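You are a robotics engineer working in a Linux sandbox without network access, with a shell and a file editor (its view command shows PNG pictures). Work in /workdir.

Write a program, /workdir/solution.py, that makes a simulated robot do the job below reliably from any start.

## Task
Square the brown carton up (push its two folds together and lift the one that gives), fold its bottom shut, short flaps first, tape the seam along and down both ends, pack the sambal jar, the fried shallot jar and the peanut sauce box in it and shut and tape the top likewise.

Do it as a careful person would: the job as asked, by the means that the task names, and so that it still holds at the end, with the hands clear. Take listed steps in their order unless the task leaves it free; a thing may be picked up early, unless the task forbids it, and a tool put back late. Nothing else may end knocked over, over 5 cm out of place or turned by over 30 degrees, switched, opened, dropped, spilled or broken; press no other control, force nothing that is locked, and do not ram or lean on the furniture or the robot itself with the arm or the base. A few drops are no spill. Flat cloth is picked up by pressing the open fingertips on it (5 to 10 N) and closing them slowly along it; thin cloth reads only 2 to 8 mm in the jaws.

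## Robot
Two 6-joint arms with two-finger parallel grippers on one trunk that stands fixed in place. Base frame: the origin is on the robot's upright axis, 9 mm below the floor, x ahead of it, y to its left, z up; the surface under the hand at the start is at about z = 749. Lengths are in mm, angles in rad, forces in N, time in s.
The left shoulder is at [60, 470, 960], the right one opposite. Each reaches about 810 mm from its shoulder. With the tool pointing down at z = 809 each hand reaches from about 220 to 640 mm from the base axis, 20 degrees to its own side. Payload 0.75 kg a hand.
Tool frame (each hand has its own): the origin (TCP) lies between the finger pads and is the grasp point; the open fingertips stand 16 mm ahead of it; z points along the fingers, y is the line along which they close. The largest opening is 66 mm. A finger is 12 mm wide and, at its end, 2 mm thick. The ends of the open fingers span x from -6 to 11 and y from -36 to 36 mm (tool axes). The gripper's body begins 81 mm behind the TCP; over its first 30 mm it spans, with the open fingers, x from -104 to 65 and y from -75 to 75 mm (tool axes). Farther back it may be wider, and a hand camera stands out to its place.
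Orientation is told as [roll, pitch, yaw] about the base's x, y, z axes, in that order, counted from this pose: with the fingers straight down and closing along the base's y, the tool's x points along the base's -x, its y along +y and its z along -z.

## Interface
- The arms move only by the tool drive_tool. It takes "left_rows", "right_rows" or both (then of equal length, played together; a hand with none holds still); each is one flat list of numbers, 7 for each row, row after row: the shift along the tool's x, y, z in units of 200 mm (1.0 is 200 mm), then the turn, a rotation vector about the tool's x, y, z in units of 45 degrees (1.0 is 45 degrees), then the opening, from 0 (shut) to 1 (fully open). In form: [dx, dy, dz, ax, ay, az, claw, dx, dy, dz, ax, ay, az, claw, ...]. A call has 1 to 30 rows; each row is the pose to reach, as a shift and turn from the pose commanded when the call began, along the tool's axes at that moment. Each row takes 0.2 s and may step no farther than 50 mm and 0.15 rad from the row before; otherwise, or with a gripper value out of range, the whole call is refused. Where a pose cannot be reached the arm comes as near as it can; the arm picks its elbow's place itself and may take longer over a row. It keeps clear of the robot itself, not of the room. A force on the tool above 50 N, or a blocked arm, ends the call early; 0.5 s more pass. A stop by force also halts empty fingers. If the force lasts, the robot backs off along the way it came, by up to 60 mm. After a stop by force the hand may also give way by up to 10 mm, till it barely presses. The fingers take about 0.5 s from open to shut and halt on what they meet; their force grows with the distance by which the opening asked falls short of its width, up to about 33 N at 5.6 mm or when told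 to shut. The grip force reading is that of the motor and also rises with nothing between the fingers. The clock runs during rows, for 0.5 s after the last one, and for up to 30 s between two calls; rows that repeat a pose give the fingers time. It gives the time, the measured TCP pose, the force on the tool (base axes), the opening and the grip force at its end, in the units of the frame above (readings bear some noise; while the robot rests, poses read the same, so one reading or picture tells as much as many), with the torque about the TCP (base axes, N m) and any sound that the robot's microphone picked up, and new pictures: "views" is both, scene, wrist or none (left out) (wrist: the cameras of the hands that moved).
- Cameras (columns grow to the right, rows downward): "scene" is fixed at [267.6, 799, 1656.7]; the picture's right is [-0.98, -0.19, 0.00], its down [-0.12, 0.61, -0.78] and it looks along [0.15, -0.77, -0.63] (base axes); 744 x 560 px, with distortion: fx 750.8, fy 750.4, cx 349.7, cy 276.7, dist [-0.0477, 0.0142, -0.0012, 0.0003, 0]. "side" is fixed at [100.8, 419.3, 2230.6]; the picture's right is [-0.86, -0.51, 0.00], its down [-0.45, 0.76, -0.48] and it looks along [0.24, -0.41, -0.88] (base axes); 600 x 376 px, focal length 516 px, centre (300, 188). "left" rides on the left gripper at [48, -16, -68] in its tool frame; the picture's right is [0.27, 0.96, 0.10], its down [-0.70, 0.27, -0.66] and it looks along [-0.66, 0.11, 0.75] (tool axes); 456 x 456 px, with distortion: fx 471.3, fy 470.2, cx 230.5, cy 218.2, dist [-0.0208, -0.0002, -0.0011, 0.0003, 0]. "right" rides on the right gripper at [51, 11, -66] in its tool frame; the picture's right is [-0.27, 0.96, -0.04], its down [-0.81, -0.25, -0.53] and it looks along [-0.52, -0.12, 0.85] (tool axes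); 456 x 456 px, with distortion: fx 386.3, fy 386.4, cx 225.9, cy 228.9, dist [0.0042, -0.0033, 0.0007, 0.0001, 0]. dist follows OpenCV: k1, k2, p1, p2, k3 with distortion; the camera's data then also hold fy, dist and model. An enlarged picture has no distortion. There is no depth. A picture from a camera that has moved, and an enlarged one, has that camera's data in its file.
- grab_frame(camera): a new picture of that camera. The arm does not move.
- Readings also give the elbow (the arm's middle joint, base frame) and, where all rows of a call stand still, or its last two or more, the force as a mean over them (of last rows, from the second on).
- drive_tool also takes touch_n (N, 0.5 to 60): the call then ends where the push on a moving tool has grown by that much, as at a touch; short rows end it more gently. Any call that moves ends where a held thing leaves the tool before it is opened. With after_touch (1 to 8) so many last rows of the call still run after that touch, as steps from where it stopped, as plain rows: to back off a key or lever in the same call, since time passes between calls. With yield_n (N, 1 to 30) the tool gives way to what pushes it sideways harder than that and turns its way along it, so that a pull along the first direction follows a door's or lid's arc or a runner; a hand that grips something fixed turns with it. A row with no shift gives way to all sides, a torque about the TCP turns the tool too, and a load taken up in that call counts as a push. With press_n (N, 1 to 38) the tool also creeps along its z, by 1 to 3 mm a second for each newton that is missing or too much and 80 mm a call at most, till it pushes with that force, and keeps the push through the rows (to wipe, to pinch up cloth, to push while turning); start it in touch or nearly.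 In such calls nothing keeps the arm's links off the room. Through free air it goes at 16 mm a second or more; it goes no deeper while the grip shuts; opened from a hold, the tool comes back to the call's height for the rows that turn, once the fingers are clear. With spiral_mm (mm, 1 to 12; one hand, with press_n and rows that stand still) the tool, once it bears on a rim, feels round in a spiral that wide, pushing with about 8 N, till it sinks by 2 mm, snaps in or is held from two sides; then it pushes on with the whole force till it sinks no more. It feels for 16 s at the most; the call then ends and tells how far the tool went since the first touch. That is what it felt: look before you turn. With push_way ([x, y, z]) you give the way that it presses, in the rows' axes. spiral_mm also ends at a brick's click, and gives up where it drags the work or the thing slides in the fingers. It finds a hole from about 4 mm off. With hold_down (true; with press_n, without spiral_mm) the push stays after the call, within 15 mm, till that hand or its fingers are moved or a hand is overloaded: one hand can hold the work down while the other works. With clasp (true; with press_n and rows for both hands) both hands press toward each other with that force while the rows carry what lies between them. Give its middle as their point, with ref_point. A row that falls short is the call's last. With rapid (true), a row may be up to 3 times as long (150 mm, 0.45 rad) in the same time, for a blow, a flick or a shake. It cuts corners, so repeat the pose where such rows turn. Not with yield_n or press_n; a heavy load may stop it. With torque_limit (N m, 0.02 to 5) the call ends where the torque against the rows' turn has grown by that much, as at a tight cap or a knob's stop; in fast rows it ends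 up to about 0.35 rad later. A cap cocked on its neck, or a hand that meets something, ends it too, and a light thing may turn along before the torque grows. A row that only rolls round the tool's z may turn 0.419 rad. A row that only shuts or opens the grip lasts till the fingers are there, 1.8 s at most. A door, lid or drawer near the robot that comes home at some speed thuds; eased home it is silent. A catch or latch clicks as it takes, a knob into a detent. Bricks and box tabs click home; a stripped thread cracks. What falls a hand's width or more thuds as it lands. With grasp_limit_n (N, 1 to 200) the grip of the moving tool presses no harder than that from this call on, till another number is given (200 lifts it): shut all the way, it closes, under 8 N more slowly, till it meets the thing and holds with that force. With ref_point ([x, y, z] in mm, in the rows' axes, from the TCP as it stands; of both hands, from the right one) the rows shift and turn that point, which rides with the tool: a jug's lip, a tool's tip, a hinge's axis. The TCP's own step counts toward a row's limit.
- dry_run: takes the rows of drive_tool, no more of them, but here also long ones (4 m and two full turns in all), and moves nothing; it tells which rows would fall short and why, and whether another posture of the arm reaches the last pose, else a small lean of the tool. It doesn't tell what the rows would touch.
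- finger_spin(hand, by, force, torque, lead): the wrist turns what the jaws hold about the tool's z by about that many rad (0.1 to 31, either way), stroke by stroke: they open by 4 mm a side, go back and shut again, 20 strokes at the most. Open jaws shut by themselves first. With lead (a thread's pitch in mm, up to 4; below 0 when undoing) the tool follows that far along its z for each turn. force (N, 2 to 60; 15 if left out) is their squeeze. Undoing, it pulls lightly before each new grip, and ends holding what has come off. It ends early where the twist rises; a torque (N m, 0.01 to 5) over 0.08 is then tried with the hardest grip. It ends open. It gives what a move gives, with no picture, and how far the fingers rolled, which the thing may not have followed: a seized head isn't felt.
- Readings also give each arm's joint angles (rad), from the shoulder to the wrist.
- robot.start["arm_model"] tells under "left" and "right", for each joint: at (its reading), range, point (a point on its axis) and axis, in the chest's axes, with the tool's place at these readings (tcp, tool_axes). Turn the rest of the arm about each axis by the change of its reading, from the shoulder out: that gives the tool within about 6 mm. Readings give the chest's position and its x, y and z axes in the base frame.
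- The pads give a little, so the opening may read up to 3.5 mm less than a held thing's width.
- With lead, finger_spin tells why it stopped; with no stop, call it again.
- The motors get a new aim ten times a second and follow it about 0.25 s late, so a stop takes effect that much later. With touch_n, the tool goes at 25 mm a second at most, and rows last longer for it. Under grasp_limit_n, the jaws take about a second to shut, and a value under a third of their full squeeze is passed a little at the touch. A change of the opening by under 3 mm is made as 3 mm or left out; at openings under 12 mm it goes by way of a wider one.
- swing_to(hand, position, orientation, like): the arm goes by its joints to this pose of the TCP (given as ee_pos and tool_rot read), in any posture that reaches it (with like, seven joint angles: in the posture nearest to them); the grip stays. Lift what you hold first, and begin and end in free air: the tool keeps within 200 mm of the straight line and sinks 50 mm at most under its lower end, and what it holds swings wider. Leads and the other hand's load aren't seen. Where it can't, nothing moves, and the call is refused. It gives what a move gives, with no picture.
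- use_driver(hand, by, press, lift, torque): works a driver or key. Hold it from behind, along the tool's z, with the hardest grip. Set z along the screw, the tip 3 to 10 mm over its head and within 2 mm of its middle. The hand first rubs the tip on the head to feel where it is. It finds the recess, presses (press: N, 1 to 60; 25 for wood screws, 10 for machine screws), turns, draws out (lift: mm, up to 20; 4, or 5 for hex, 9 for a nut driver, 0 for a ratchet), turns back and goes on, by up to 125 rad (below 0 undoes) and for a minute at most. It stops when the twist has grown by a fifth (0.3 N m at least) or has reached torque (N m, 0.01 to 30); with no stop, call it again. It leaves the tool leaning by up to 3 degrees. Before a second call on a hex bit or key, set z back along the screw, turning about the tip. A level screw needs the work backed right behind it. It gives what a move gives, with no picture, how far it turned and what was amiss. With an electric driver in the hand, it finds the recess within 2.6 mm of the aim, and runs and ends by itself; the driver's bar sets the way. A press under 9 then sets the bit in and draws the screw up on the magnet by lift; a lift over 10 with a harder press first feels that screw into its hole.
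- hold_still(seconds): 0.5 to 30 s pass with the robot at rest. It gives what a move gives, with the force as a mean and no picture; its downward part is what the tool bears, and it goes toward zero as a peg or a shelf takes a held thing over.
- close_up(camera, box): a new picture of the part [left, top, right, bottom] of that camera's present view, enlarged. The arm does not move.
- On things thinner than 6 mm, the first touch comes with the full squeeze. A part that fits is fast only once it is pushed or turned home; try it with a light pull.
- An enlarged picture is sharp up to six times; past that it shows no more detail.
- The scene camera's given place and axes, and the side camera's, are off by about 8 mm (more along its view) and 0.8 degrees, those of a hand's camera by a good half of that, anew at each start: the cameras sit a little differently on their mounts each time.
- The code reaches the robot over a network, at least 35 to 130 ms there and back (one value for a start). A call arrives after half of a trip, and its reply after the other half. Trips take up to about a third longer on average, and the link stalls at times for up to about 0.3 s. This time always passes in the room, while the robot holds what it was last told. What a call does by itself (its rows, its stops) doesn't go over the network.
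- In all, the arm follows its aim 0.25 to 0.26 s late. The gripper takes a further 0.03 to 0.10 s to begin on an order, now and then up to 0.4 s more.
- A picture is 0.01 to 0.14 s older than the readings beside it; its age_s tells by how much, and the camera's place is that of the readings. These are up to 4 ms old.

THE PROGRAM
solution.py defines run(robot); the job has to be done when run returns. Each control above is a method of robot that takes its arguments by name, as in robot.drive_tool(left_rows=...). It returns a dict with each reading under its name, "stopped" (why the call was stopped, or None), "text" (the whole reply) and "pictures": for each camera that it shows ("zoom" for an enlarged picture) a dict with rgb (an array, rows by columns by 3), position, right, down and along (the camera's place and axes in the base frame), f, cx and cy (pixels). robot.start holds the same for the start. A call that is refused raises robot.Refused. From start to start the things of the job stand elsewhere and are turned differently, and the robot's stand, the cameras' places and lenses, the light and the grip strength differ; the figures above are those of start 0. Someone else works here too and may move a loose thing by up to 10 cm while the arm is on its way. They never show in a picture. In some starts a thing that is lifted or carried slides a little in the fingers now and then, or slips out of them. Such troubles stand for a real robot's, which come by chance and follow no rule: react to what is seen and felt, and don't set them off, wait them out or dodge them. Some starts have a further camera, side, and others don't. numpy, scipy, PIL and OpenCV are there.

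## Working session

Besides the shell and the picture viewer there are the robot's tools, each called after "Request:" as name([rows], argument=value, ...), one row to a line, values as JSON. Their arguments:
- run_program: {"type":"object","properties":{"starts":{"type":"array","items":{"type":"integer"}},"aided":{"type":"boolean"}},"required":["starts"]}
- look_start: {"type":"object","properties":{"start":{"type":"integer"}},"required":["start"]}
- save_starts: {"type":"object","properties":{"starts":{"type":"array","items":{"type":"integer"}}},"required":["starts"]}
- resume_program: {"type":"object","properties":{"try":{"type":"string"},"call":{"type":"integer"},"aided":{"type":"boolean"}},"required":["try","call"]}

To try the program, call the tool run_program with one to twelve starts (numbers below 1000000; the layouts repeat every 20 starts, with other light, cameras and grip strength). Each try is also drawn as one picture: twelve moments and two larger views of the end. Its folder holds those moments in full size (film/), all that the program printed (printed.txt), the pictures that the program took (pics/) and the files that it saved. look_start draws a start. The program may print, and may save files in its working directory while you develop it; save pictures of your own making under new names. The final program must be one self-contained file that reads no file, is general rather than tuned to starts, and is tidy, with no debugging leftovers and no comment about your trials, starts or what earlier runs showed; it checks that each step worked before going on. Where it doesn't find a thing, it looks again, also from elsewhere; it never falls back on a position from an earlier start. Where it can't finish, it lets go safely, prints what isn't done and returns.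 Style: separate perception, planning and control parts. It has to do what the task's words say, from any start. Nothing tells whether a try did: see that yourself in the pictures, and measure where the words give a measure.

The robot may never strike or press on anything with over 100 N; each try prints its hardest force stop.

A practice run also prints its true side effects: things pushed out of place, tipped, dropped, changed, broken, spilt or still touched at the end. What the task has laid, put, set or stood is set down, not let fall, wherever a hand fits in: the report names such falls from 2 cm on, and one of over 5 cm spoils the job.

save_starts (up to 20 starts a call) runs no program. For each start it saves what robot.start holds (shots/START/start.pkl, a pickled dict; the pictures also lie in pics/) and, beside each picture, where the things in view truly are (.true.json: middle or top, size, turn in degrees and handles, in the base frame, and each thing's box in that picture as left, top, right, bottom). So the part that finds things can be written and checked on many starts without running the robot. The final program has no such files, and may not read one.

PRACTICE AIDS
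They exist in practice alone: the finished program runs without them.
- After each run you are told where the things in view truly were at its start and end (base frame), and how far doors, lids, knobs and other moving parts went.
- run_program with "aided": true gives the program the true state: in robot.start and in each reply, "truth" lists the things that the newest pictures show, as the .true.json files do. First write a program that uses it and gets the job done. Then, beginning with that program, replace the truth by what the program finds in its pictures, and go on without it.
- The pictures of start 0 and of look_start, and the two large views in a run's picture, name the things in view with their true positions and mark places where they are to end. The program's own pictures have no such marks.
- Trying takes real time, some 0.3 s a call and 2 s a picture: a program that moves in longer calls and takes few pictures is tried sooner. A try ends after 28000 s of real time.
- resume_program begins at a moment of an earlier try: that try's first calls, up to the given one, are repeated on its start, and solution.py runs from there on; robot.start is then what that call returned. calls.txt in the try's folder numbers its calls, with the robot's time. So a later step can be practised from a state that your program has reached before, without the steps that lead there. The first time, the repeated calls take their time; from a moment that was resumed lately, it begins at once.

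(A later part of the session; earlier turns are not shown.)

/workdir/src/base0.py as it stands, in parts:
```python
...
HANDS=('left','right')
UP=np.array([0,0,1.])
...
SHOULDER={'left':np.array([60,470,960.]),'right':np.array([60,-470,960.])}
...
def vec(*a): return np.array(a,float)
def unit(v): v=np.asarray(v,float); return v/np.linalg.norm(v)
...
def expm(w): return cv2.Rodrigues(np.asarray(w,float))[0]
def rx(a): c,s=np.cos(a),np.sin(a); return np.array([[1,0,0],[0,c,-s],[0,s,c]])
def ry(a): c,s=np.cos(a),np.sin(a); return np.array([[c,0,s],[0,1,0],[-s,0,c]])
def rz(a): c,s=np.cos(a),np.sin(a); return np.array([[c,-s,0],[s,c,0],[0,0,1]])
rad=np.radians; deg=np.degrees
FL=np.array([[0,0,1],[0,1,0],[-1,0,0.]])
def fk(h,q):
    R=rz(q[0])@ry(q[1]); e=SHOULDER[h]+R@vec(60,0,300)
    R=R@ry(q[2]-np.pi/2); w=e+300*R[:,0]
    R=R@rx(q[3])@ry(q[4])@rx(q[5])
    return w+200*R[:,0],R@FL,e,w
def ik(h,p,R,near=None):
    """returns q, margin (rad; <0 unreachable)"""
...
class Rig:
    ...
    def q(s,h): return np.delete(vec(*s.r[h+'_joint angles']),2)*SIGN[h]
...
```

View /workdir/tmp/a.png

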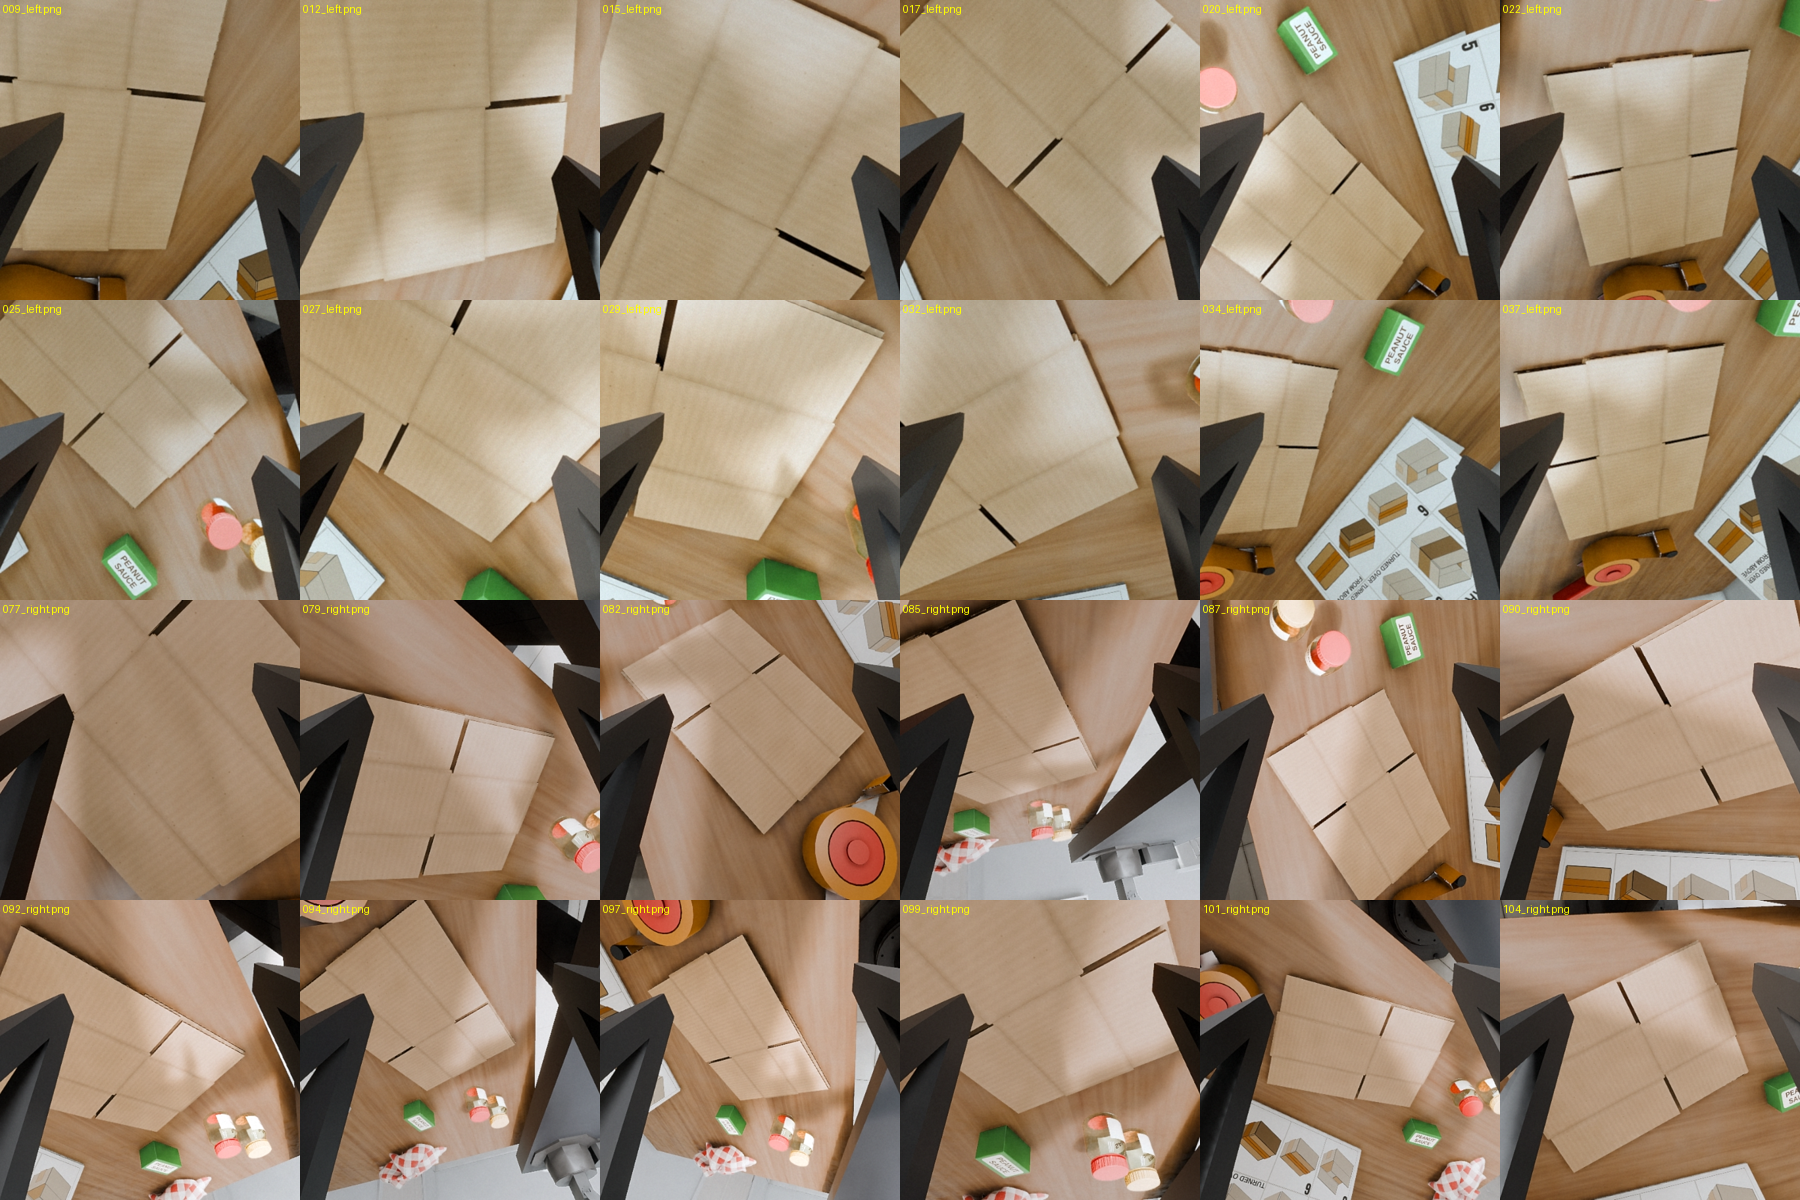

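```bash
cd /workdir; cat > src/vis0.py <<'EOF'
class Cam:
    def __init__(s,pic,pos=None,A=None):
        s.rgb=pic['rgb']; s.f=pic['f']; s.fy=pic.get('fy',s.f); s.cx=pic['cx']; s.cy=pic['cy']
        s.dist=np.array(pic.get('dist',np.zeros(5)),float)
        s.pos=np.array(pic['position'],float) if pos is None else pos
        if A is None:
            U,_,V=np.linalg.svd(np.c_[pic['right'],pic['down'],pic['along']]); A=U@V
        s.A=A; s.mask=None
    def project(s,P,pos=None,A=None):
        d=(np.asarray(P,float)-(s.pos if pos is None else pos))@(s.A if A is None else A)
        z=np.maximum(d[...,2],1.); x=np.clip(d[...,0]/z,-1.5,1.5); y=np.clip(d[...,1]/z,-1.5,1.5)
        k1,k2,p1,p2,_=s.dist; r=x*x+y*y; k=1+k1*r+k2*r*r
        return np.stack([s.cx+s.f*(x*k+2*p1*x*y+p2*(r+2*x*x))-.5,s.cy+s.fy*(y*k+p1*(r+2*y*y)+2*p2*x*y)-.5],-1)
    def ray(s,uv):
        K=np.array([[s.f,0,s.cx-.5],[0,s.fy,s.cy-.5],[0,0,1]])
        n=cv2.undistortPoints(np.asarray(uv,float).reshape(-1,1,2),K,s.dist).reshape(-1,2)
        return (np.c_[n,np.ones(len(n))]@s.A.T).reshape(np.shape(uv)[:-1]+(3,))
    def hit(s,uv,z):
        d=s.ray(uv); return s.pos+d*((z-s.pos[2])/d[...,2])[...,None]
    def plane(s,O,a,b,na,nb,img=None):
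        """image with columns along a and rows along b, starting at O"""
        P=O+np.arange(na)[None,:,None]*a+np.arange(nb)[:,None,None]*b
        m=s.project(P).astype(np.float32)
        return cv2.remap(s.rgb if img is None else img,m[...,0],m[...,1],cv2.INTER_LINEAR)
EOF
cat > tmp/an2.py <<'EOF'
exec(open('/workdir/src/base0.py').read()); exec(open('/workdir/src/vis0.py').read())
import json
from PIL import Image
def load(f):
    p=json.load(open(f+'.json')); p['rgb']=np.array(Image.open(f+'.png').convert('RGB')); return p
c=Cam(load('/workdir/runs/002_start9/pics/003_zoom'))
O=vec(458,-267,752); u=vec(np.cos(rad(-107)),np.sin(rad(-107)),0); v=np.cross(UP,u)
im=c.plane(O-150*u+160*v,u/3,-v/3,1320,960)
for a in range(-150,290,50):
    cv2.line(im,((a+150)*3,0),((a+150)*3,15),(0,0,255)); cv2.putText(im,str(a),((a+150)*3,28),0,.4,(0,0,255))
for a in range(-150,160,50):
    cv2.line(im,(0,(160-a)*3),(15,(160-a)*3),(0,0,255)); cv2.putText(im,str(a),(18,(160-a)*3),0,.4,(0,0,255))
Image.fromarray(im).save('/workdir/tmp/a.png')
EOF
python3 tmp/an2.py
```

```text
(no output)
```

View /workdir/tmp/a.png

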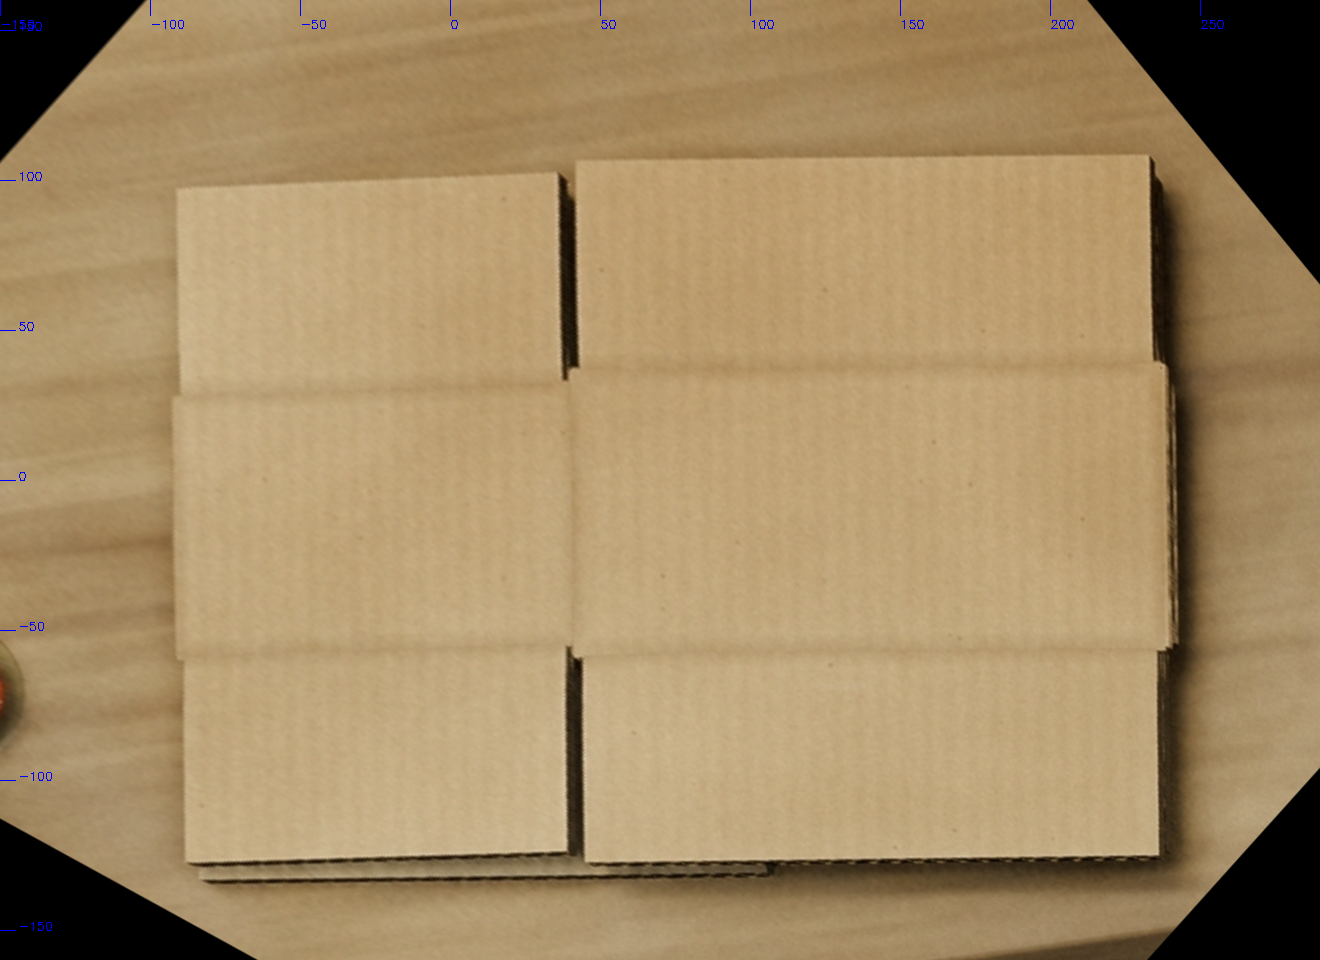

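```bash
cd /workdir; cat > tmp/an3.py <<'EOF'
exec(open('/workdir/src/base0.py').read()); exec(open('/workdir/src/vis0.py').read())
import sys
def outline(g):
    # g: dims
    ul,ufl,ufr,ubl,ubr,ur,vs,vl=g
    zl=lambda u:7.2+(u+100)*0.0349; zb=12.1
    S=[]
    for s in (1,-1):
        pts=[(ufl,46,zl(ufl)),(ufl,vs,zl(ufl)),(ufr,vs,zl(ufr)),(ufr,48,zl(ufr))]
        pts2=[(ubl,50,zb),(ubl,vl,zb),(ubr,vl,zb),(ubr,50,zb)]
        for P,ns in ((pts,(12,22,12)),(pts2,(12,32,12))):
            for a,b,n in zip(P,P[1:],ns):
                a=vec(*a)*[1,s,1]; b=vec(*b)*[1,s,1]
                S.append((a,b,n) if s>0 else (b,a,n))
    S.append((vec(ul,-42,zl(ul)),vec(ul,42,zl(ul)),14)); S.append((vec(ur,46,zb),vec(ur,-46,zb),14))
    P=np.concatenate([a+(b-a)*((np.arange(n)+.5)/n)[:,None] for a,b,n in S]); T=np.concatenate([np.tile(unit(b-a),(n,1)) for a,b,n in S])
    return P,T
G0=vec(-98,-96,36,44,236,240,114.5,118.5)
def logim(rgb): return np.log(rgb.astype(np.float32)+25)
MIX=np.array([[.33,.33,.33],[1.2,-1.2,0],[.6,.6,-1.2]],np.float32)
def feat(rgb): return logim(rgb)@MIX.T
def coarse(cam,O,Rc,mask):
    res=3.; n=200
    F=cv2.GaussianBlur(feat(cam.rgb),(0,0),1.2)
    best=(-1,)
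    P,T=outline(G0); P=P-[70,0,0]
    O2=O+Rc@vec(70,0,11)-Rc@vec(n/2*res,n/2*res,0)
    im=cam.plane(O2,Rc[:,0]*res,Rc[:,1]*res,n,n,F); ok=cv2.erode(cam.plane(O2,Rc[:,0]*res,Rc[:,1]*res,n,n,mask.astype(np.float32)),np.ones((3,3)))>.99
    gx=np.linalg.norm(cv2.Sobel(im,-1,1,0),axis=2)/4; gy=np.linalg.norm(cv2.Sobel(im,-1,0,1),axis=2)/4
    E=[np.clip((a-b)/.1,0,1)*ok+.25*~ok for a,b in ((gy,gx),(gx,gy))]
    E=[cv2.GaussianBlur(cv2.dilate(e.astype(np.float32),np.ones((2,2))),(0,0),1) for e in E]
    for a in rad(np.arange(-8,8.1,1.5)):
        for sc in (.9,.93,.96,.98,1,1.02,1.04,1.07,1.1):
            Q=np.round((P@rz(a).T*sc)[:,:2]/res).astype(int)+[70,55]; sco=0
            for k in (0,1):
                K=np.zeros((111,141),np.float32); s=np.abs(T[:,k])>.7; np.add.at(K,(Q[s,1],Q[s,0]),1)
                sco=sco+cv2.matchTemplate(E[k],K,cv2.TM_CCORR)
            _,m,_,l=cv2.minMaxLoc(sco)
            if m>best[0]: best=(m,a,sc,vec(l[0]+70-n/2-.5,l[1]+55-n/2-.5,0)*res)
    m,a,sc,t=best
    Q=(P@rz(a).T*[sc,sc,1]+t+[70,0,0])@Rc.T+O
    return cam.project(Q),m/len(P)
def profiles(F,uv,nrm,R):
    d=np.arange(-R,R+.01,.5); tan=nrm[:,::-1]*[1,-1]; acc=0
    for t in (-3,-1.5,0,1.5,3):
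        m=(uv[:,None]+d[None,:,None]*nrm[:,None]+t*tan[:,None]).astype(np.float32)
        acc=acc+cv2.remap(F,m[...,0],m[...,1],cv2.INTER_CUBIC)/5
    return d[1:-1],np.linalg.norm(acc[:,2:]-acc[:,:-2],axis=2)
def first_edge(cam,F,P,T,R,mask):
    uv=cam.project(P); t=cam.project(P+T)-uv; t/=np.linalg.norm(t,axis=1)[:,None]; n=t[:,::-1]*[1,-1]
    d,g=profiles(F,uv,n,R)
    pk=(g[:,1:-1]>=g[:,:-2])&(g[:,1:-1]>g[:,2:])&(g[:,1:-1]>np.maximum(3,.4*g.max(1)[:,None]))
    i=pk.argmax(1)+1; r=np.arange(len(i)); a,b,c=g[r,i-1],g[r,i],g[r,i+1]
    off=d[i]+.25*(a-c)/(a-2*b+c-1e-9)
    m=cv2.erode(mask.astype(np.uint8),np.ones((int(R)*2+3,)*2),borderValue=0)
    ok=pk.any(1)&(cv2.remap(m,uv[None,:,0].astype(np.float32),uv[None,:,1].astype(np.float32),cv2.INTER_NEAREST)[0]>0)
    return ok,uv+n*off[:,None],n
from scipy.optimize import least_squares
for s in (3,11,23):
    D=pickle.load(open(f'/workdir/runs/005_start{s}/cal.pkl','rb')); T=D['truth']
    c=T['brown carton']; O=vec(*c['centre'][:2],c['foot_top_z'][0]); d=vec(*T['brown carton back wall']['pivot'])-vec(*T['brown carton left wall']['centre']); Rc=rz(np.arctan2(d[1],d[0]))
    ims=[]
    for h in HANDS:
        ds=[x for x in D['data'] if x['h']==h]
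        med=np.median([x['pic']['rgb'] for x in ds],0); mask=cv2.erode(((med[...,0]-med[...,2]>15)&(med[...,0]>90)).astype(np.uint8),np.ones((7,7)))>0
        for x in ds:
            cam=Cam(x['pic']); p0,A0=cam.pos,cam.A
            uv,sc=coarse(cam,O,Rc,mask); P,Tn=outline(G0); P=P@Rc.T+O; Tn=Tn@Rc.T
            vis=(np.abs(uv-228)<228).all(1)
            pr=vec(10,10,10,.06,.06,.06)
            prj=lambda v:cam.project(P,p0+v[:3],expm(v[3:])@A0)
            v=least_squares(lambda v:np.r_[(prj(v)-uv)[vis].ravel()/20,v/pr],np.zeros(6),x_scale=pr).x
            F=cv2.GaussianBlur(cam.rgb.astype(np.float32)@MIX.T,(0,0),.6)
            for R in (10,7,5,3,2.5):
                cam.pos,cam.A=p0+v[:3],expm(v[3:])@A0
                ok,m,n=first_edge(cam,F,P,Tn,R,mask)
                r=least_squares(lambda v:np.r_[((prj(v)-m)*n).sum(1)[ok],v/pr*.2],v,x_scale=pr,loss='cauchy',f_scale=R/6); v=r.x
            x.update(ok=ok,m=m,n=n,v=v,res=np.median(np.abs(r.fun)))
            print(s,h,round(sc,2),ok.sum(),round(x['res'],2),v[:3],deg(v[3:]))
            im=cam.rgb.copy()
            for a in prj(v): cv2.circle(im,tuple(np.round(a).astype(int)),1,(0,0,255),-1)
            ims.append(cv2.resize(im,(228,228),interpolation=cv2.INTER_AREA))
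    D['O']=O; D['Rc']=Rc
    pickle.dump(D,open(f'/workdir/tmp/cal{s}.pkl','wb'))
EOF
python3 tmp/an3.py > tmp/o.txt; awk 'NR%4==0' tmp/o.txt
```

```text
3 left 0.54 91 0.13 [-51.94 161.97 -74.53] [-28.43 -11.29  -2.77]
3 left 0.46 63 0.12 [-23.98 -18.96 -24.58] [ 5.52 -8.95 -2.31]
3 left 0.68 188 0.13 [ 8.26 -8.65 -5.54] [ 3.  -7.9 -2.2]
3 left 0.72 137 0.12 [  0.2   -9.25 -14.33] [ 5.44 -7.1   1.81]
3 left 0.72 150 0.11 [ -5.53 -17.01  -3.68] [ 1.89 -7.44  2.2 ]
3 left 0.46 63 0.33 [134.37  65.23  49.6 ] [-5.66 20.8  -3.38]
3 right 0.76 148 0.09 [ 0.86  0.75 -4.61] [ 1.01 -0.7   0.8 ]
3 right 0.72 130 0.08 [ 0.02 -1.29 -2.24] [ 1.24 -0.64  1.1 ]
3 right 0.5 73 0.08 [ 0.98  2.97 -3.68] [ 1.06 -0.48  1.18]
3 right 0.82 179 0.1 [-0.35 -0.89 -7.5 ] [ 0.66 -1.62  0.47]
3 right 0.89 202 0.13 [-2.39  0.7  -5.98] [ 0.18 -1.65  0.41]
3 right 0.58 90 0.12 [-2.53  2.45 -2.97] [-0.35 -1.04  0.51]
3 right 0.89 214 0.1 [ 2.33  2.67 -5.4 ] [ 0.97 -0.66  1.04]
11 left 0.86 229 0.15 [ 1.08 -1.94  1.13] [-0.41  1.37 -0.01]
11 left 0.68 119 0.13 [ 3.54  0.98 -0.56] [0.82 0.93 0.25]
11 left 0.8 176 0.11 [ 4.37 -0.23  3.2 ] [-0.62  1.86 -0.38]
11 left 0.72 143 0.12 [6.12 5.94 5.16] [-0.93  0.91 -0.32]
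11 left 0.85 201 0.12 [7.   3.54 3.3 ] [-1.28  0.72 -0.68]
11 left 0.76 160 0.15 [ 1.92 -0.14  0.51] [-1.    1.62 -0.12]
11 right 0.73 140 0.13 [  3.44 -12.06  -6.44] [1.27 0.54 2.42]
11 right 0.62 116 0.11 [ 6.62 -5.16  0.2 ] [0.52 0.45 1.79]
11 right 0.71 161 0.26 [ 7.98  3.26 -8.1 ] [1.6  1.17 2.43]
11 right 0.61 129 0.17 [ 7.52  6.24 -4.3 ] [0.58 0.62 2.06]
11 right 0.7 124 0.12 [ -0.76  -5.83 -16.08] [ 2.25 -0.44  1.95]
11 right 0.51 98 0.21 [-16.06   1.35  78.16] [0.56 0.32 1.79]
11 right 0.91 197 0.14 [-4.41 -7.21 -9.84] [-0.71 -0.13  2.27]
23 left 0.41 66 0.36 [-70.39  10.41  58.  ] [ 8.56 -6.08 -0.53]
23 left 0.7 180 0.19 [ -4.22 -12.65   2.53] [  2.37 -10.24   1.32]
23 left 0.45 79 0.32 [78.86 -0.93 47.33] [ 1.97 -2.6   1.45]
23 left 0.61 116 0.11 [ -9.39 -16.4  -27.06] [ 5.71 -7.37  1.1 ]
23 left 0.46 128 0.16 [ 10.39 -10.3  122.22] [11.13 -1.22 -2.65]
23 left 0.58 92 0.37 [43.22 31.56 15.02] [-2.    6.66 -1.89]
23 right 0.78 140 0.09 [-9.09  0.91  4.34] [ 1.03 -0.47  1.34]
23 right 0.71 131 0.09 [-9.95  4.6   4.95] [ 0.44 -0.05  0.96]
23 right 0.49 73 0.11 [-0.64 -6.37  2.55] [ 0.47 -1.    1.18]
23 right 0.83 193 0.07 [ 0.81 -4.42  3.3 ] [-0.   -1.22  1.15]
23 right 0.96 219 0.09 [-5.64 -0.42  3.85] [ 0.44 -1.47  0.68]
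23 right 0.66 121 0.11 [-7.33  1.93  5.84] [ 0.59 -0.42  1.19]
23 right 0.59 92 0.09 [-15.59  14.77   3.45] [-2.24 -1.75  0.2 ]
```

```bash
cd /workdir; sed -n '1,/^from scipy.optimize/p' tmp/an3.py > tmp/an3lib.py; cat > tmp/an4.py <<'EOF'
exec(open('/workdir/tmp/an3lib.py').read())
def grav(h,q):
    def U(q):
        p,R,e,w=fk(h,q); return (0.8*(e[2]*.65)+0.8*(e[2]+w[2])/2+0.85*(w[2]+90*R[2,2]-15*R[2,0]))*9.81e-3
    return -np.array([(U(q+1e-4*np.eye(6)[i])-U(q))/1e-4 for i in range(6)])
def campose(x,v):
    h=x['h']; p,R=x['pose']; q=x['qr']
    dq=v[:6]+v[12:18]*x['G']+v[18:24]*np.tanh(x['G']/.03)+v[24:30]*x['S']
    p1,R1,_,_=fk(h,q+dq); c=x['cam']
    B=expm(v[33:36]); p1=B@(p1-SHOULDER[h])+SHOULDER[h]+v[30:33]; R1=B@R1
    return p1+R1@(R.T@(x['p0']-p)+v[6:9]),R1@expm(v[9:12])@R.T@x['A0']
out={}
for s in (3,11,23):
    D=pickle.load(open(f'/workdir/tmp/cal{s}.pkl','rb')); O,Rc=D['O'],D['Rc']
    for h in HANDS:
        ds=[x for x in D['data'] if x['h']==h]
        med=np.median([x['pic']['rgb'] for x in ds],0); mask=cv2.erode(((med[...,0]-med[...,2]>15)&(med[...,0]>90)).astype(np.uint8),np.ones((7,7)))>0
        for x in ds:
            x['cam']=Cam(x['pic']); x['p0'],x['A0']=x['cam'].pos,x['cam'].A; x['qr']=ik(h,*x['pose'],x['q'])[0]; x['G']=grav(h,x['q']); x['S']=np.tanh((x['qc']-x['q0'])/.03)
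            x['Fi']=cv2.GaussianBlur(x['cam'].rgb.astype(np.float32)@MIX.T,(0,0),.6)
        full=np.r_[[.08]*6,[4]*3,[.01]*3,0,.003,.003,.02,.02,.05,0,.01,.01,.01,.01,.01,[.01]*6,[5]*3,[.01]*3,[3]*8]
        def fit(sel,use,v0,fs=.4):
            idx=np.array([i for i in sel if full[i]>0])
            def f(z):
                v=np.zeros(44); v[idx]=z*full[idx]; P=outline(G0+v[36:])[0]@Rc.T+O
                return np.r_[np.concatenate([((x['cam'].project(P,*campose(x,v))-x['m'])*x['n']).sum(1)[x['ok']][::2] for x in use]),z*.3]
            r=least_squares(f,v0[idx]/full[idx],loss='soft_l1',f_scale=fs,max_nfev=15); v=np.zeros(44); v[idx]=r.x*full[idx]
            return v,np.median(np.abs(r.fun))
        good=[x for x in ds if x['ok'].sum()>110 and x['res']<.2 and np.abs(x['v'][:3]).max()<35]
        base=list(range(12))+list(range(36,44))
        v,e=fit(base,good,np.zeros(44),2)
        for x in ds:
            P,Tn=outline(G0+v[36:]); P=P@Rc.T+O; Tn=Tn@Rc.T; cam=x['cam']; p0,A0=campose(x,v); w=np.zeros(6); pr=vec(3,3,3,.01,.01,.01)
            prj=lambda v:cam.project(P,p0+v[:3],expm(v[3:])@A0)
            for R in (8,5,3,2.5):
                cam.pos,cam.A=p0+w[:3],expm(w[3:])@A0
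                ok,m,n=first_edge(cam,x['Fi'],P,Tn,R,mask)
                w=least_squares(lambda v:np.r_[((prj(v)-m)*n).sum(1)[ok],v/pr*.3],w,x_scale=pr,loss='soft_l1',f_scale=R/6).x
            x.update(ok=ok,m=m,n=n)
        print(s,h,len(good))
        for name,sel in (('off',base),('+flex',base+list(range(12,18))),('+play',base+list(range(12,24))),('+dir',base+list(range(12,30))),('+base',list(range(44)))):
            v,e=fit(sel,ds,v)
            print('  ',name,round(e,2),'off',deg(v[:6]),'mount',v[6:9],deg(v[9:12]))
        print('      flex',deg(v[12:18]),'play',deg(v[18:24]),'dir',deg(v[24:30]),'base',v[30:33],deg(v[33:36]),'G',G0+v[36:])
EOF
python3 tmp/an4.py
```

```text
3 left 10
   off 0.56 off [-2.8   0.35  0.19  8.78 -0.55 -3.36] mount [4.08 1.17 3.59] [-0.04  0.02 -0.17]
   +flex 0.53 off [-2.8   0.2   0.7   8.77 -0.58 -3.39] mount [4.17 1.15 3.94] [-0.05  0.02 -0.14]
   +play 0.53 off [-2.81  0.35  0.71  8.78 -0.57 -3.48] mount [4.09 1.13 3.62] [-0.06  0.05 -0.1 ]
   +dir 0.52 off [-2.82  0.37  0.9   8.82 -0.54 -3.54] mount [4.17 1.18 3.76] [-0.05  0.05 -0.04]
   +base 0.31 off [-2.63 -0.52  1.34  8.76 -0.33 -2.98] mount [4.21 0.74 2.26] [ 0.01 -0.01 -0.64]
      flex [ 0.    0.01 -0.31 -0.48  0.07 -5.81] play [ 0.   -0.01  0.02  0.02 -0.04  0.35] dir [ 0.   -0.01 -0.01 -0.01  0.   -0.  ] base [  1.84 -13.15   0.3 ] [ 1.36 -0.28 -0.04] G [-96.65 -92.81  42.24  47.69 243.3  246.17 115.8  119.72]
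3 right 22
   off 0.37 off [ 0.73  0.19 -0.31 -0.45 -0.65 -0.12] mount [-0.5  -1.02  2.26] [-0.28 -0.37 -0.22]
   +flex 0.27 off [ 0.48 -0.54 -0.12 -0.44 -0.72 -0.97] mount [-1.   -0.56  2.93] [-0.21 -0.25  0.49]
   +play 0.27 off [ 0.49 -0.5  -0.12 -0.44 -0.72 -1.51] mount [-1.   -0.06  2.79] [-0.21 -0.25  1.04]
   +dir 0.25 off [ 0.45 -0.48 -0.08 -0.4  -0.69 -1.06] mount [-0.77 -0.44  2.7 ] [-0.19 -0.27  0.54]
   +base 0.16 off [  0.29  -0.48  -0.42  -0.51  -0.49 -21.45] mount [-6.36 14.3   1.82] [-0.06 -0.33 20.76]
      flex [ 0.    0.   -0.01  0.   -0.33  1.34] play [ 0.   -0.01 -0.   -0.02  0.02 -0.04] dir [-0.    0.    0.    0.   -0.   -0.01] base [-2.93 -0.83 -2.08] [-0.14  0.55  0.  ] G [-99.84 -96.62  37.54  43.24 237.75 241.61 115.25 119.33]
11 left 22
   off 0.2 off [ 0.54 -0.1  -0.08 -1.52  0.6   1.06] mount [-2.05 -0.81 -2.7 ] [-0.34 -0.34 -0.25]
   +flex 0.19 off [ 0.55 -0.06 -0.11 -1.53  0.63  1.12] mount [-1.98 -0.9  -2.82] [-0.35 -0.34 -0.3 ]
   +play 0.18 off [ 0.55 -0.03 -0.19 -1.52  0.63  1.06] mount [-1.95 -0.86 -2.79] [-0.35 -0.34 -0.24]
   +dir 0.18 off [ 0.55 -0.04 -0.13 -1.53  0.64  0.94] mount [-1.77 -0.8  -2.85] [-0.34 -0.37 -0.13]
   +base 0.15 off [ 0.53 -0.31  0.02 -1.52  0.63  0.74] mount [-1.42 -0.68 -2.68] [-0.37 -0.4   0.11]
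      flex [ 0.    0.   -0.01  0.01 -0.06 -0.62] play [ 0.   -0.    0.   -0.   -0.01  0.04] dir [ 0.    0.   -0.01  0.   -0.   -0.01] base [ 4.25 -7.84  1.36] [0.11 0.3  0.01] G [-92.66 -88.77  45.81  51.28 245.69 247.71 115.35 119.26]
11 right 15
   off 0.32 off [ -0.23  -0.28   0.41   1.19  -0.63 -16.61] mount [-7.25  4.98  3.79] [-0.46 -0.36 13.99]
   +flex 0.24 off [ -0.23  -0.06   0.29   1.18  -0.72 -12.62] mount [-6.05  2.12  1.64] [-0.47 -0.31 10.02]
   +play 0.24 off [ -0.22  -0.     0.21   1.18  -0.71 -11.3 ] mount [-5.73  1.17  1.61] [-0.47 -0.31  8.71]
   +dir 0.24 off [-0.23 -0.1   0.17  1.18 -0.71 -7.98] mount [-5.22 -1.55  1.68] [-0.48 -0.28  5.37]
   +base 0.19 off [-0.25  0.45  0.05  1.2  -0.73 -4.  ] mount [-5.06 -4.83  2.56] [-0.53 -0.22  1.42]
      flex [ 0.   -0.    0.03  0.02  0.07 -1.34] play [ 0.    0.01  0.   -0.02 -0.03  0.05] dir [-0.01 -0.03 -0.01  0.01 -0.01 -0.01] base [-1.41 -2.11  0.85] [ 0.03 -0.5  -0.  ] G [-100.54  -97.39   37.07   42.51  237.06  240.63  115.44  119.35]
23 left 10
   off 0.6 off [-2.93  0.47  0.06  8.92 -0.49 -5.93] mount [ 4.1  -1.06  4.75] [-0.64  0.18  1.51]
   +flex 0.56 off [-2.93  0.57  0.58  8.89 -0.53 -5.49] mount [ 4.45 -1.38  4.69] [-0.62  0.16  1.07]
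   +play 0.52 off [-2.93  0.41  0.83  8.89 -0.58 -5.44] mount [ 4.3  -1.48  4.61] [-0.63  0.22  1.02]
   +dir 0.55 off [-2.94  0.48  0.89  8.9  -0.61 -7.62] mount [4.61 0.55 4.55] [-0.63  0.26  3.16]
   +base 0.3 off [-2.7  -0.6   1.11  8.84 -0.48 -5.24] mount [ 3.77 -0.9   5.14] [-0.56  0.19  0.9 ]
      flex [ 0.    0.04 -0.21 -0.36  0.17 -2.93] play [ 0.   -0.01  0.02  0.02 -0.02  0.2 ] dir [-0.02 -0.01 -0.01 -0.03 -0.04  0.01] base [  1.92 -12.47  -0.14] [ 0.87 -0.3  -0.04] G [-96.49 -92.78  42.84  48.21 244.92 248.23 116.04 120.07]
23 right 18
   off 0.37 off [ 0.55  0.17 -0.25 -0.42 -0.64 -0.91] mount [ 8.04  2.37 -4.65] [0.05 0.28 0.37]
   +flex 0.29 off [ 0.37 -0.59  0.17 -0.41 -0.78 -0.34] mount [ 7.86  1.8  -3.61] [ 0.12  0.38 -0.26]
   +play 0.29 off [ 0.4  -0.51  0.18 -0.41 -0.77 -0.45] mount [ 7.85  1.99 -3.5 ] [ 0.11  0.36 -0.13]
   +dir 0.25 off [ 0.36 -0.55  0.19 -0.38 -0.76 -0.56] mount [ 7.84  2.17 -3.27] [ 0.15  0.34 -0.04]
   +base 0.13 off [ 0.13 -0.24 -0.25 -0.51 -0.66 -0.73] mount [ 7.81  1.9  -3.69] [ 0.24  0.38 -0.12]
      flex [ 0.   -0.01 -0.04  0.1   0.18  0.1 ] play [ 0.   -0.   -0.01 -0.01 -0.01 -0.04] dir [ 0.01  0.01  0.01  0.    0.   -0.03] base [-4.23  0.13  0.82] [-0.11  0.51  0.  ] G [-100.61  -97.38   36.91   42.51  237.04  240.95  115.27  119.32]
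```

```bash
cd /workdir; cat > tmp/an5.py <<'EOF'
exec(open('/workdir/tmp/an3lib.py').read())
G0=vec(-100.3,-97.2,37.2,42.7,237.2,240.5,115.3,119.3)
def grav(h,q):
    def U(q):
        p,R,e,w=fk(h,q); return (0.8*(e[2]*.65)+0.8*(e[2]+w[2])/2+0.85*(w[2]+90*R[2,2]-15*R[2,0]))*9.81e-3
    return -np.array([(U(q+1e-4*np.eye(6)[i])-U(q))/1e-4 for i in range(6)])
def fk2(h,q,L):
    R=rz(q[0])@rx(L[3])@ry(q[1]); e=R@vec(60,L[6],300+L[0])
    R=R@rx(L[4])@rz(L[5])@ry(q[2]-np.pi/2)@rz(L[7]); w=e+(300+L[1])*R[:,0]
    R=R@rx(q[3])@rz(L[8])@ry(q[4])@rz(L[2])@rx(q[5])
    return w+200*R[:,0],R@FL
def campose(x,v):
    h=x['h']; p,R=x['pose']; q=x['qr']
    dq=v[:6]+v[12:18]*x['G']+v[18:24]*np.tanh(x['G']/.03)+v[24:30]*x['S']
    p1,R1=fk2(h,q+dq,v[36:45]); c=x['cam']; pic=x['pic']
    c.f=pic['f']*(1+v[45]); c.fy=pic['fy']*(1+v[45]); c.cx=pic['cx']+v[46]; c.cy=pic['cy']+v[47]; c.dist=pic['dist']+vec(v[48],0,0,0,0)
    B=expm(v[33:36]); p1=B@p1+SHOULDER[h]+v[30:33]; R1=B@R1
    return p1+R1@(R.T@(x['p0']-p)+v[6:9]),R1@expm(v[9:12])@R.T@x['A0']
for s in (3,11,23):
    D=pickle.load(open(f'/workdir/tmp/cal{s}.pkl','rb')); O,Rc=D['O'],D['Rc']
    P,Tn=outline(G0); P=P@Rc.T+O; Tn=Tn@Rc.T
    for h in HANDS:
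        ds=[x for x in D['data'] if x['h']==h]
        med=np.median([x['pic']['rgb'] for x in ds],0); mask=cv2.erode(((med[...,0]-med[...,2]>15)&(med[...,0]>90)).astype(np.uint8),np.ones((7,7)))>0
        for x in ds:
            x['cam']=Cam(x['pic']); x['p0'],x['A0']=x['cam'].pos,x['cam'].A; x['qr']=ik(h,*x['pose'],x['q'])[0]; x['G']=grav(h,x['q']); x['S']=np.tanh((x['qc']-x['q0'])/.03)
            x['Fi']=cv2.GaussianBlur(x['cam'].rgb.astype(np.float32)@MIX.T,(0,0),.6)
        full=np.r_[[.08]*6,[4]*3,[.01]*2,0,0,.003,.003,.02,.02,0,0,.01,.01,.01,.01,.01,[.01]*6,[5]*3,[.01]*3,2,2,.005,.005,.005,.005,2,.005,.005,.01,3,3,.02]; N=len(full)
        def fit(sel,use,v0,fs=.4):
            idx=np.array([i for i in sel if full[i]>0])
            def f(z):
                v=np.zeros(N); v[idx]=z*full[idx]
                return np.concatenate([((x['cam'].project(P,*campose(x,v))-x['m'])*x['n']).sum(1)[x['ok']] for x in use])
            z=v0[idx]/full[idx]
            for it in range(3):
                r=f(z); J=np.array([(f(z+1e-3*e)-r)/1e-3 for e in np.eye(len(z))]).T; d=0*z
                for k in range(15):
                    w=1/(1+((r+J@d)/fs)**2); d=np.linalg.solve(J.T@(J*w[:,None])+2*np.eye(len(z)),-J.T@(w*r)-2*z)
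                z=z+d
            v=np.zeros(N); v[idx]=z*full[idx]
            return v,np.mean(np.minimum(np.abs(f(z)),1))
        good=[x for x in ds if x['ok'].sum()>110 and x['res']<.2 and np.abs(x['v'][:3]).max()<35]
        rg=lambda a,b:list(range(a,b)); base=rg(0,12)+rg(30,36)
        v,e=fit(base,good,np.zeros(N),2)
        for R in (8,5,3,2.5):
            for x in ds:
                cam=x['cam']; cam.pos,cam.A=campose(x,v); ok,m,n=first_edge(cam,x['Fi'],P,Tn,R,mask); x.update(ok=ok,m=m,n=n)
            v,e=fit(rg(0,N),ds,v,R/6)
        print(s,h,len(good),end=' ')
        for name,sel in (('off',rg(0,12)),('base',base),('flex',base+rg(12,18)),('play',base+rg(18,24)),('dir',base+rg(24,30)),('len',base+rg(36,38)),('link',base+rg(36,45)),('intr',base+rg(45,49)),('all',rg(0,N))):
            v2,e=fit(sel,ds,v); print(name,round(e,3),end=' ')
        v=v2
        print('\n      off',deg(v[:6]),'mount',v[6:9],deg(v[9:12]),'base',v[30:33],deg(v[33:36]))
        print('      flex',deg(v[12:18]),'play',deg(v[18:24]),'dir',deg(v[24:30]),'\n      len',v[[36,37,42]],deg(v[[38,39,40,41,43,44]]),'intr',v[45:]*[100,1,1,100])
EOF
python3 tmp/an5.py
```

```text
3 left 10 off 0.7 base 0.446 flex 0.434 play 0.446 dir 0.43 len 0.438 link 0.348 intr 0.44 all 0.309 
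      off [-3.08  0.42 -0.26  9.2  -0.33 -3.53] mount [3.53 1.56 1.77] [-0.05  0.03  0.  ] base [ 0.87 -9.21 -0.63] [ 0.89 -0.23 -0.05]
      flex [ 0.   -0.02  0.03 -0.33 -0.17  0.  ] play [ 0.    0.01 -0.    0.   -0.05  0.  ] dir [-0.01 -0.   -0.02  0.01 -0.02 -0.02] 
      len [-1.25 -1.65 -1.61] [ 0.02 -0.18 -0.24  0.07  0.58 -0.12] intr [-0.28  0.06 -0.1  -0.24]
3 right 22 off 0.448 base 0.247 flex 0.24 play 0.246 dir 0.244 len 0.246 link 0.211 intr 0.245 all 0.19 
      off [ 0.43 -0.27 -0.47 -0.44 -0.6  -0.71] mount [-0.89 -0.98  3.46] [-0.11 -0.28  0.  ] base [-3.64 -0.77 -0.28] [0.02 0.45 0.01]
      flex [ 0.    0.   -0.    0.4   0.03  0.  ] play [ 0.   -0.   -0.01 -0.04  0.02 -0.  ] dir [ 0.   -0.   -0.    0.01 -0.   -0.01] 
      len [ 0.27 -0.11 -1.05] [-0.06  0.01  0.04 -0.11  0.02 -0.08] intr [ 0.13 -0.07  0.15  0.02]
11 left 22 off 0.282 base 0.248 flex 0.244 play 0.241 dir 0.241 len 0.247 link 0.24 intr 0.246 all 0.222 
      off [ 0.42  0.01 -0.04 -1.49  0.59  0.82] mount [-1.88 -0.57 -1.94] [-0.35 -0.44  0.  ] base [0.87 0.6  0.58] [0.03 0.19 0.01]
      flex [ 0.   -0.02 -0.04  0.02  0.18  0.  ] play [ 0.    0.   -0.    0.01 -0.02  0.01] dir [ 0.    0.   -0.    0.01  0.   -0.01] 
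      len [ 0.12 -0.49  0.7 ] [-0.03 -0.06 -0.01  0.05 -0.03  0.07] intr [-0.12  0.11  0.36 -0.06]
11 right 15 off 0.458 base 0.264 flex 0.262 play 0.261 dir 0.259 len 0.263 link 0.261 intr 0.263 all 0.249 
      off [-0.23  0.51  0.24  1.17 -0.76 -2.6 ] mount [-5.13 -5.85  2.94] [-0.57 -0.18  0.  ] base [-0.66 -1.88  0.87] [-0.02 -0.43 -0.  ]
      flex [ 0.   -0.02 -0.02 -0.05  0.03  0.  ] play [ 0.    0.01  0.   -0.01 -0.02 -0.04] dir [-0.   -0.01 -0.01  0.01 -0.01  0.  ] 
      len [-0.16 -0.64  0.07] [-0.05 -0.01  0.07  0.05 -0.03 -0.03] intr [-0.23  0.32 -0.61  0.06]
23 left 10 off 0.696 base 0.473 flex 0.443 play 0.465 dir 0.448 len 0.433 link 0.377 intr 0.454 all 0.316 
      off [-3.12 -0.21  0.66  9.15 -0.56 -4.19] mount [ 3.27 -2.2   5.01] [-0.61  0.03  0.  ] base [ 1.72 -8.7  -0.01] [ 0.62 -0.37 -0.05]
      flex [ 0.    0.04 -0.09 -0.3   0.18  0.  ] play [ 0.   -0.    0.01  0.04 -0.04  0.04] dir [-0.01 -0.03 -0.01 -0.   -0.03  0.02] 
      len [-1.34 -0.92 -1.  ] [-0.04 -0.15 -0.23  0.15  0.34  0.05] intr [ 0.23 -0.84  0.86 -0.09]
23 right 18 off 0.479 base 0.217 flex 0.209 play 0.211 dir 0.201 len 0.208 link 0.194 intr 0.216 all 0.179 
      off [ 0.11 -0.3  -0.23 -0.55 -0.67 -0.87] mount [ 7.56  1.94 -3.74] [0.22 0.4  0.  ] base [-3.54 -0.59  0.08] [0.04 0.49 0.  ]
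      flex [ 0.    0.   -0.03  0.13  0.18  0.  ] play [ 0.   -0.   -0.   -0.01 -0.01 -0.01] dir [ 0.    0.    0.01 -0.    0.   -0.03] 
      len [-0.17  0.16  0.88] [-0.   -0.01 -0.01  0.02  0.02 -0.03] intr [-0.02  0.02  0.17 -0.13]
```

```bash
cd /workdir; sed -e "s/+v\[18:24\]\*np.tanh(x\['G'\]\/.03)+v\[24:30\]\*x\['S'\]/+v[18:24]*(q-vec(0,.5,1.2,0,1.4,0))+v[24:30]*(q-vec(0,.5,1.2,0,1.4,0))**2/" -e "s/0,.01,.01,.01,.01,.01,\[.01\]\*6/[.02]*6,[.01]*6/" -e "s/for s in (3,11,23)/for s in (3,11)/" -e "s/for R in (8,5,3,2.5)/for R in (8,8,5,5,3,2.5)/" tmp/an5.py > tmp/an6.py; cat >> tmp/an6.py <<'EOF'
        print('      per image',[round(float(np.median(np.abs(((x['cam'].project(P,*campose(x,v))-x['m'])*x['n']).sum(1)[x['ok']]))),2) for x in ds])
EOF
python3 tmp/an6.py
```

```text
3 left 10 off 0.711 base 0.445 flex 0.434 play 0.432 dir 0.402 len 0.435 link 0.348 intr 0.44 all 0.284 
      off [-3.17 -0.1  -0.17  9.22 -0.39 -3.45] mount [3.76 1.69 2.47] [-0.01 -0.05  0.  ] base [ 0.13 -8.1   0.8 ] [ 0.42 -0.41 -0.05]
      flex [ 0.    0.09  0.04  0.13 -0.16  0.  ] play [-0.31 -0.35  0.05  0.09 -0.01 -0.07] dir [-0.22 -0.06  0.19 -0.03 -0.11 -0.03] 
      len [-1.02 -0.75 -1.58] [-0.03 -0.14 -0.25  0.08  0.63 -0.14] intr [ 0.22 -0.15  0.7  -0.01]
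      per image [0.24, 0.25, 0.14, 0.26, 0.3, 0.17, 0.19, 0.11, 0.11, 0.2, 0.15, 0.14, 0.16, 0.19, 0.36, 0.27, 0.22, 0.23, 0.82, 0.15, 0.07, 0.26, 0.19, 0.47, 0.14, 0.18]
3 right 22 off 0.448 base 0.247 flex 0.241 play 0.235 dir 0.239 len 0.247 link 0.212 intr 0.246 all 0.185 
      off [ 0.23 -0.5  -0.35 -0.45 -0.45 -0.7 ] mount [-0.83 -0.92  2.7 ] [-0.09 -0.28  0.  ] base [-1.75  0.86 -1.44] [-0.02  0.55  0.  ]
      flex [ 0.    0.   -0.04  0.28  0.02  0.  ] play [0.32 0.23 0.19 0.13 0.03 0.06] dir [-0.07  0.12 -0.04 -0.11 -0.01 -0.02] 
      len [-0.91 -1.46 -0.91] [-0.01 -0.06  0.03 -0.11  0.03 -0.12] intr [ 0.01 -0.14  0.    0.07]
      per image [0.21, 0.13, 0.12, 0.13, 0.13, 0.14, 0.13, 0.11, 0.09, 0.22, 0.19, 0.06, 0.08, 0.08, 0.27, 0.18, 0.08, 0.25, 0.1, 0.1, 0.18, 0.23, 0.13, 0.13, 0.14, 0.17]
11 left 22 off 0.283 base 0.248 flex 0.245 play 0.245 dir 0.242 len 0.248 link 0.24 intr 0.247 all 0.226 
      off [ 0.36  0.2  -0.08 -1.49  0.56  0.85] mount [-1.97 -0.61 -1.71] [-0.36 -0.41  0.  ] base [0.84 0.42 0.83] [0.06 0.27 0.01]
      flex [ 0.   -0.05 -0.01 -0.19 -0.02  0.  ] play [-0.15  0.13 -0.06 -0.13 -0.07  0.01] dir [-0.08 -0.01  0.01 -0.04  0.04 -0.01] 
      len [ 0.1  -0.43  0.65] [-0.03 -0.04 -0.01  0.07 -0.    0.04] intr [-0.23 -0.02  0.24  0.  ]
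      per image [0.13, 0.13, 0.21, 0.13, 0.25, 0.19, 0.1, 0.12, 0.21, 0.16, 0.21, 0.16, 0.14, 0.11, 0.23, 0.11, 0.16, 0.07, 0.17, 0.13, 0.12, 0.12, 0.13, 0.18, 0.1, 0.12]
11 right 15 off 0.455 base 0.26 flex 0.257 play 0.256 dir 0.254 len 0.259 link 0.257 intr 0.259 all 0.24 
      off [-0.03  0.64  0.29  1.18 -0.87 -2.57] mount [-4.93 -5.77  3.54] [-0.57 -0.12  0.  ] base [-2.25 -2.63  1.42] [-0.01 -0.45 -0.  ]
      flex [ 0.   -0.03 -0.   -0.38 -0.07  0.  ] play [-0.25 -0.11 -0.24 -0.23 -0.15 -0.02] dir [ 0.04  0.06  0.01  0.07  0.04 -0.  ] 
      len [ 0.66  0.63 -0.14] [-0.06  0.02  0.05  0.02 -0.1   0.05] intr [-0.2   0.32 -1.03  0.27]
      per image [0.11, 1.05, 0.14, 0.24, 0.13, 0.14, 0.14, 0.23, 0.14, 0.19, 0.12, 0.13, 0.19, 0.22, 0.21, 0.33, 0.23, 0.15, 0.19, 0.16, 0.12, 0.13, 0.21, 0.33, 0.18, 0.15]
```

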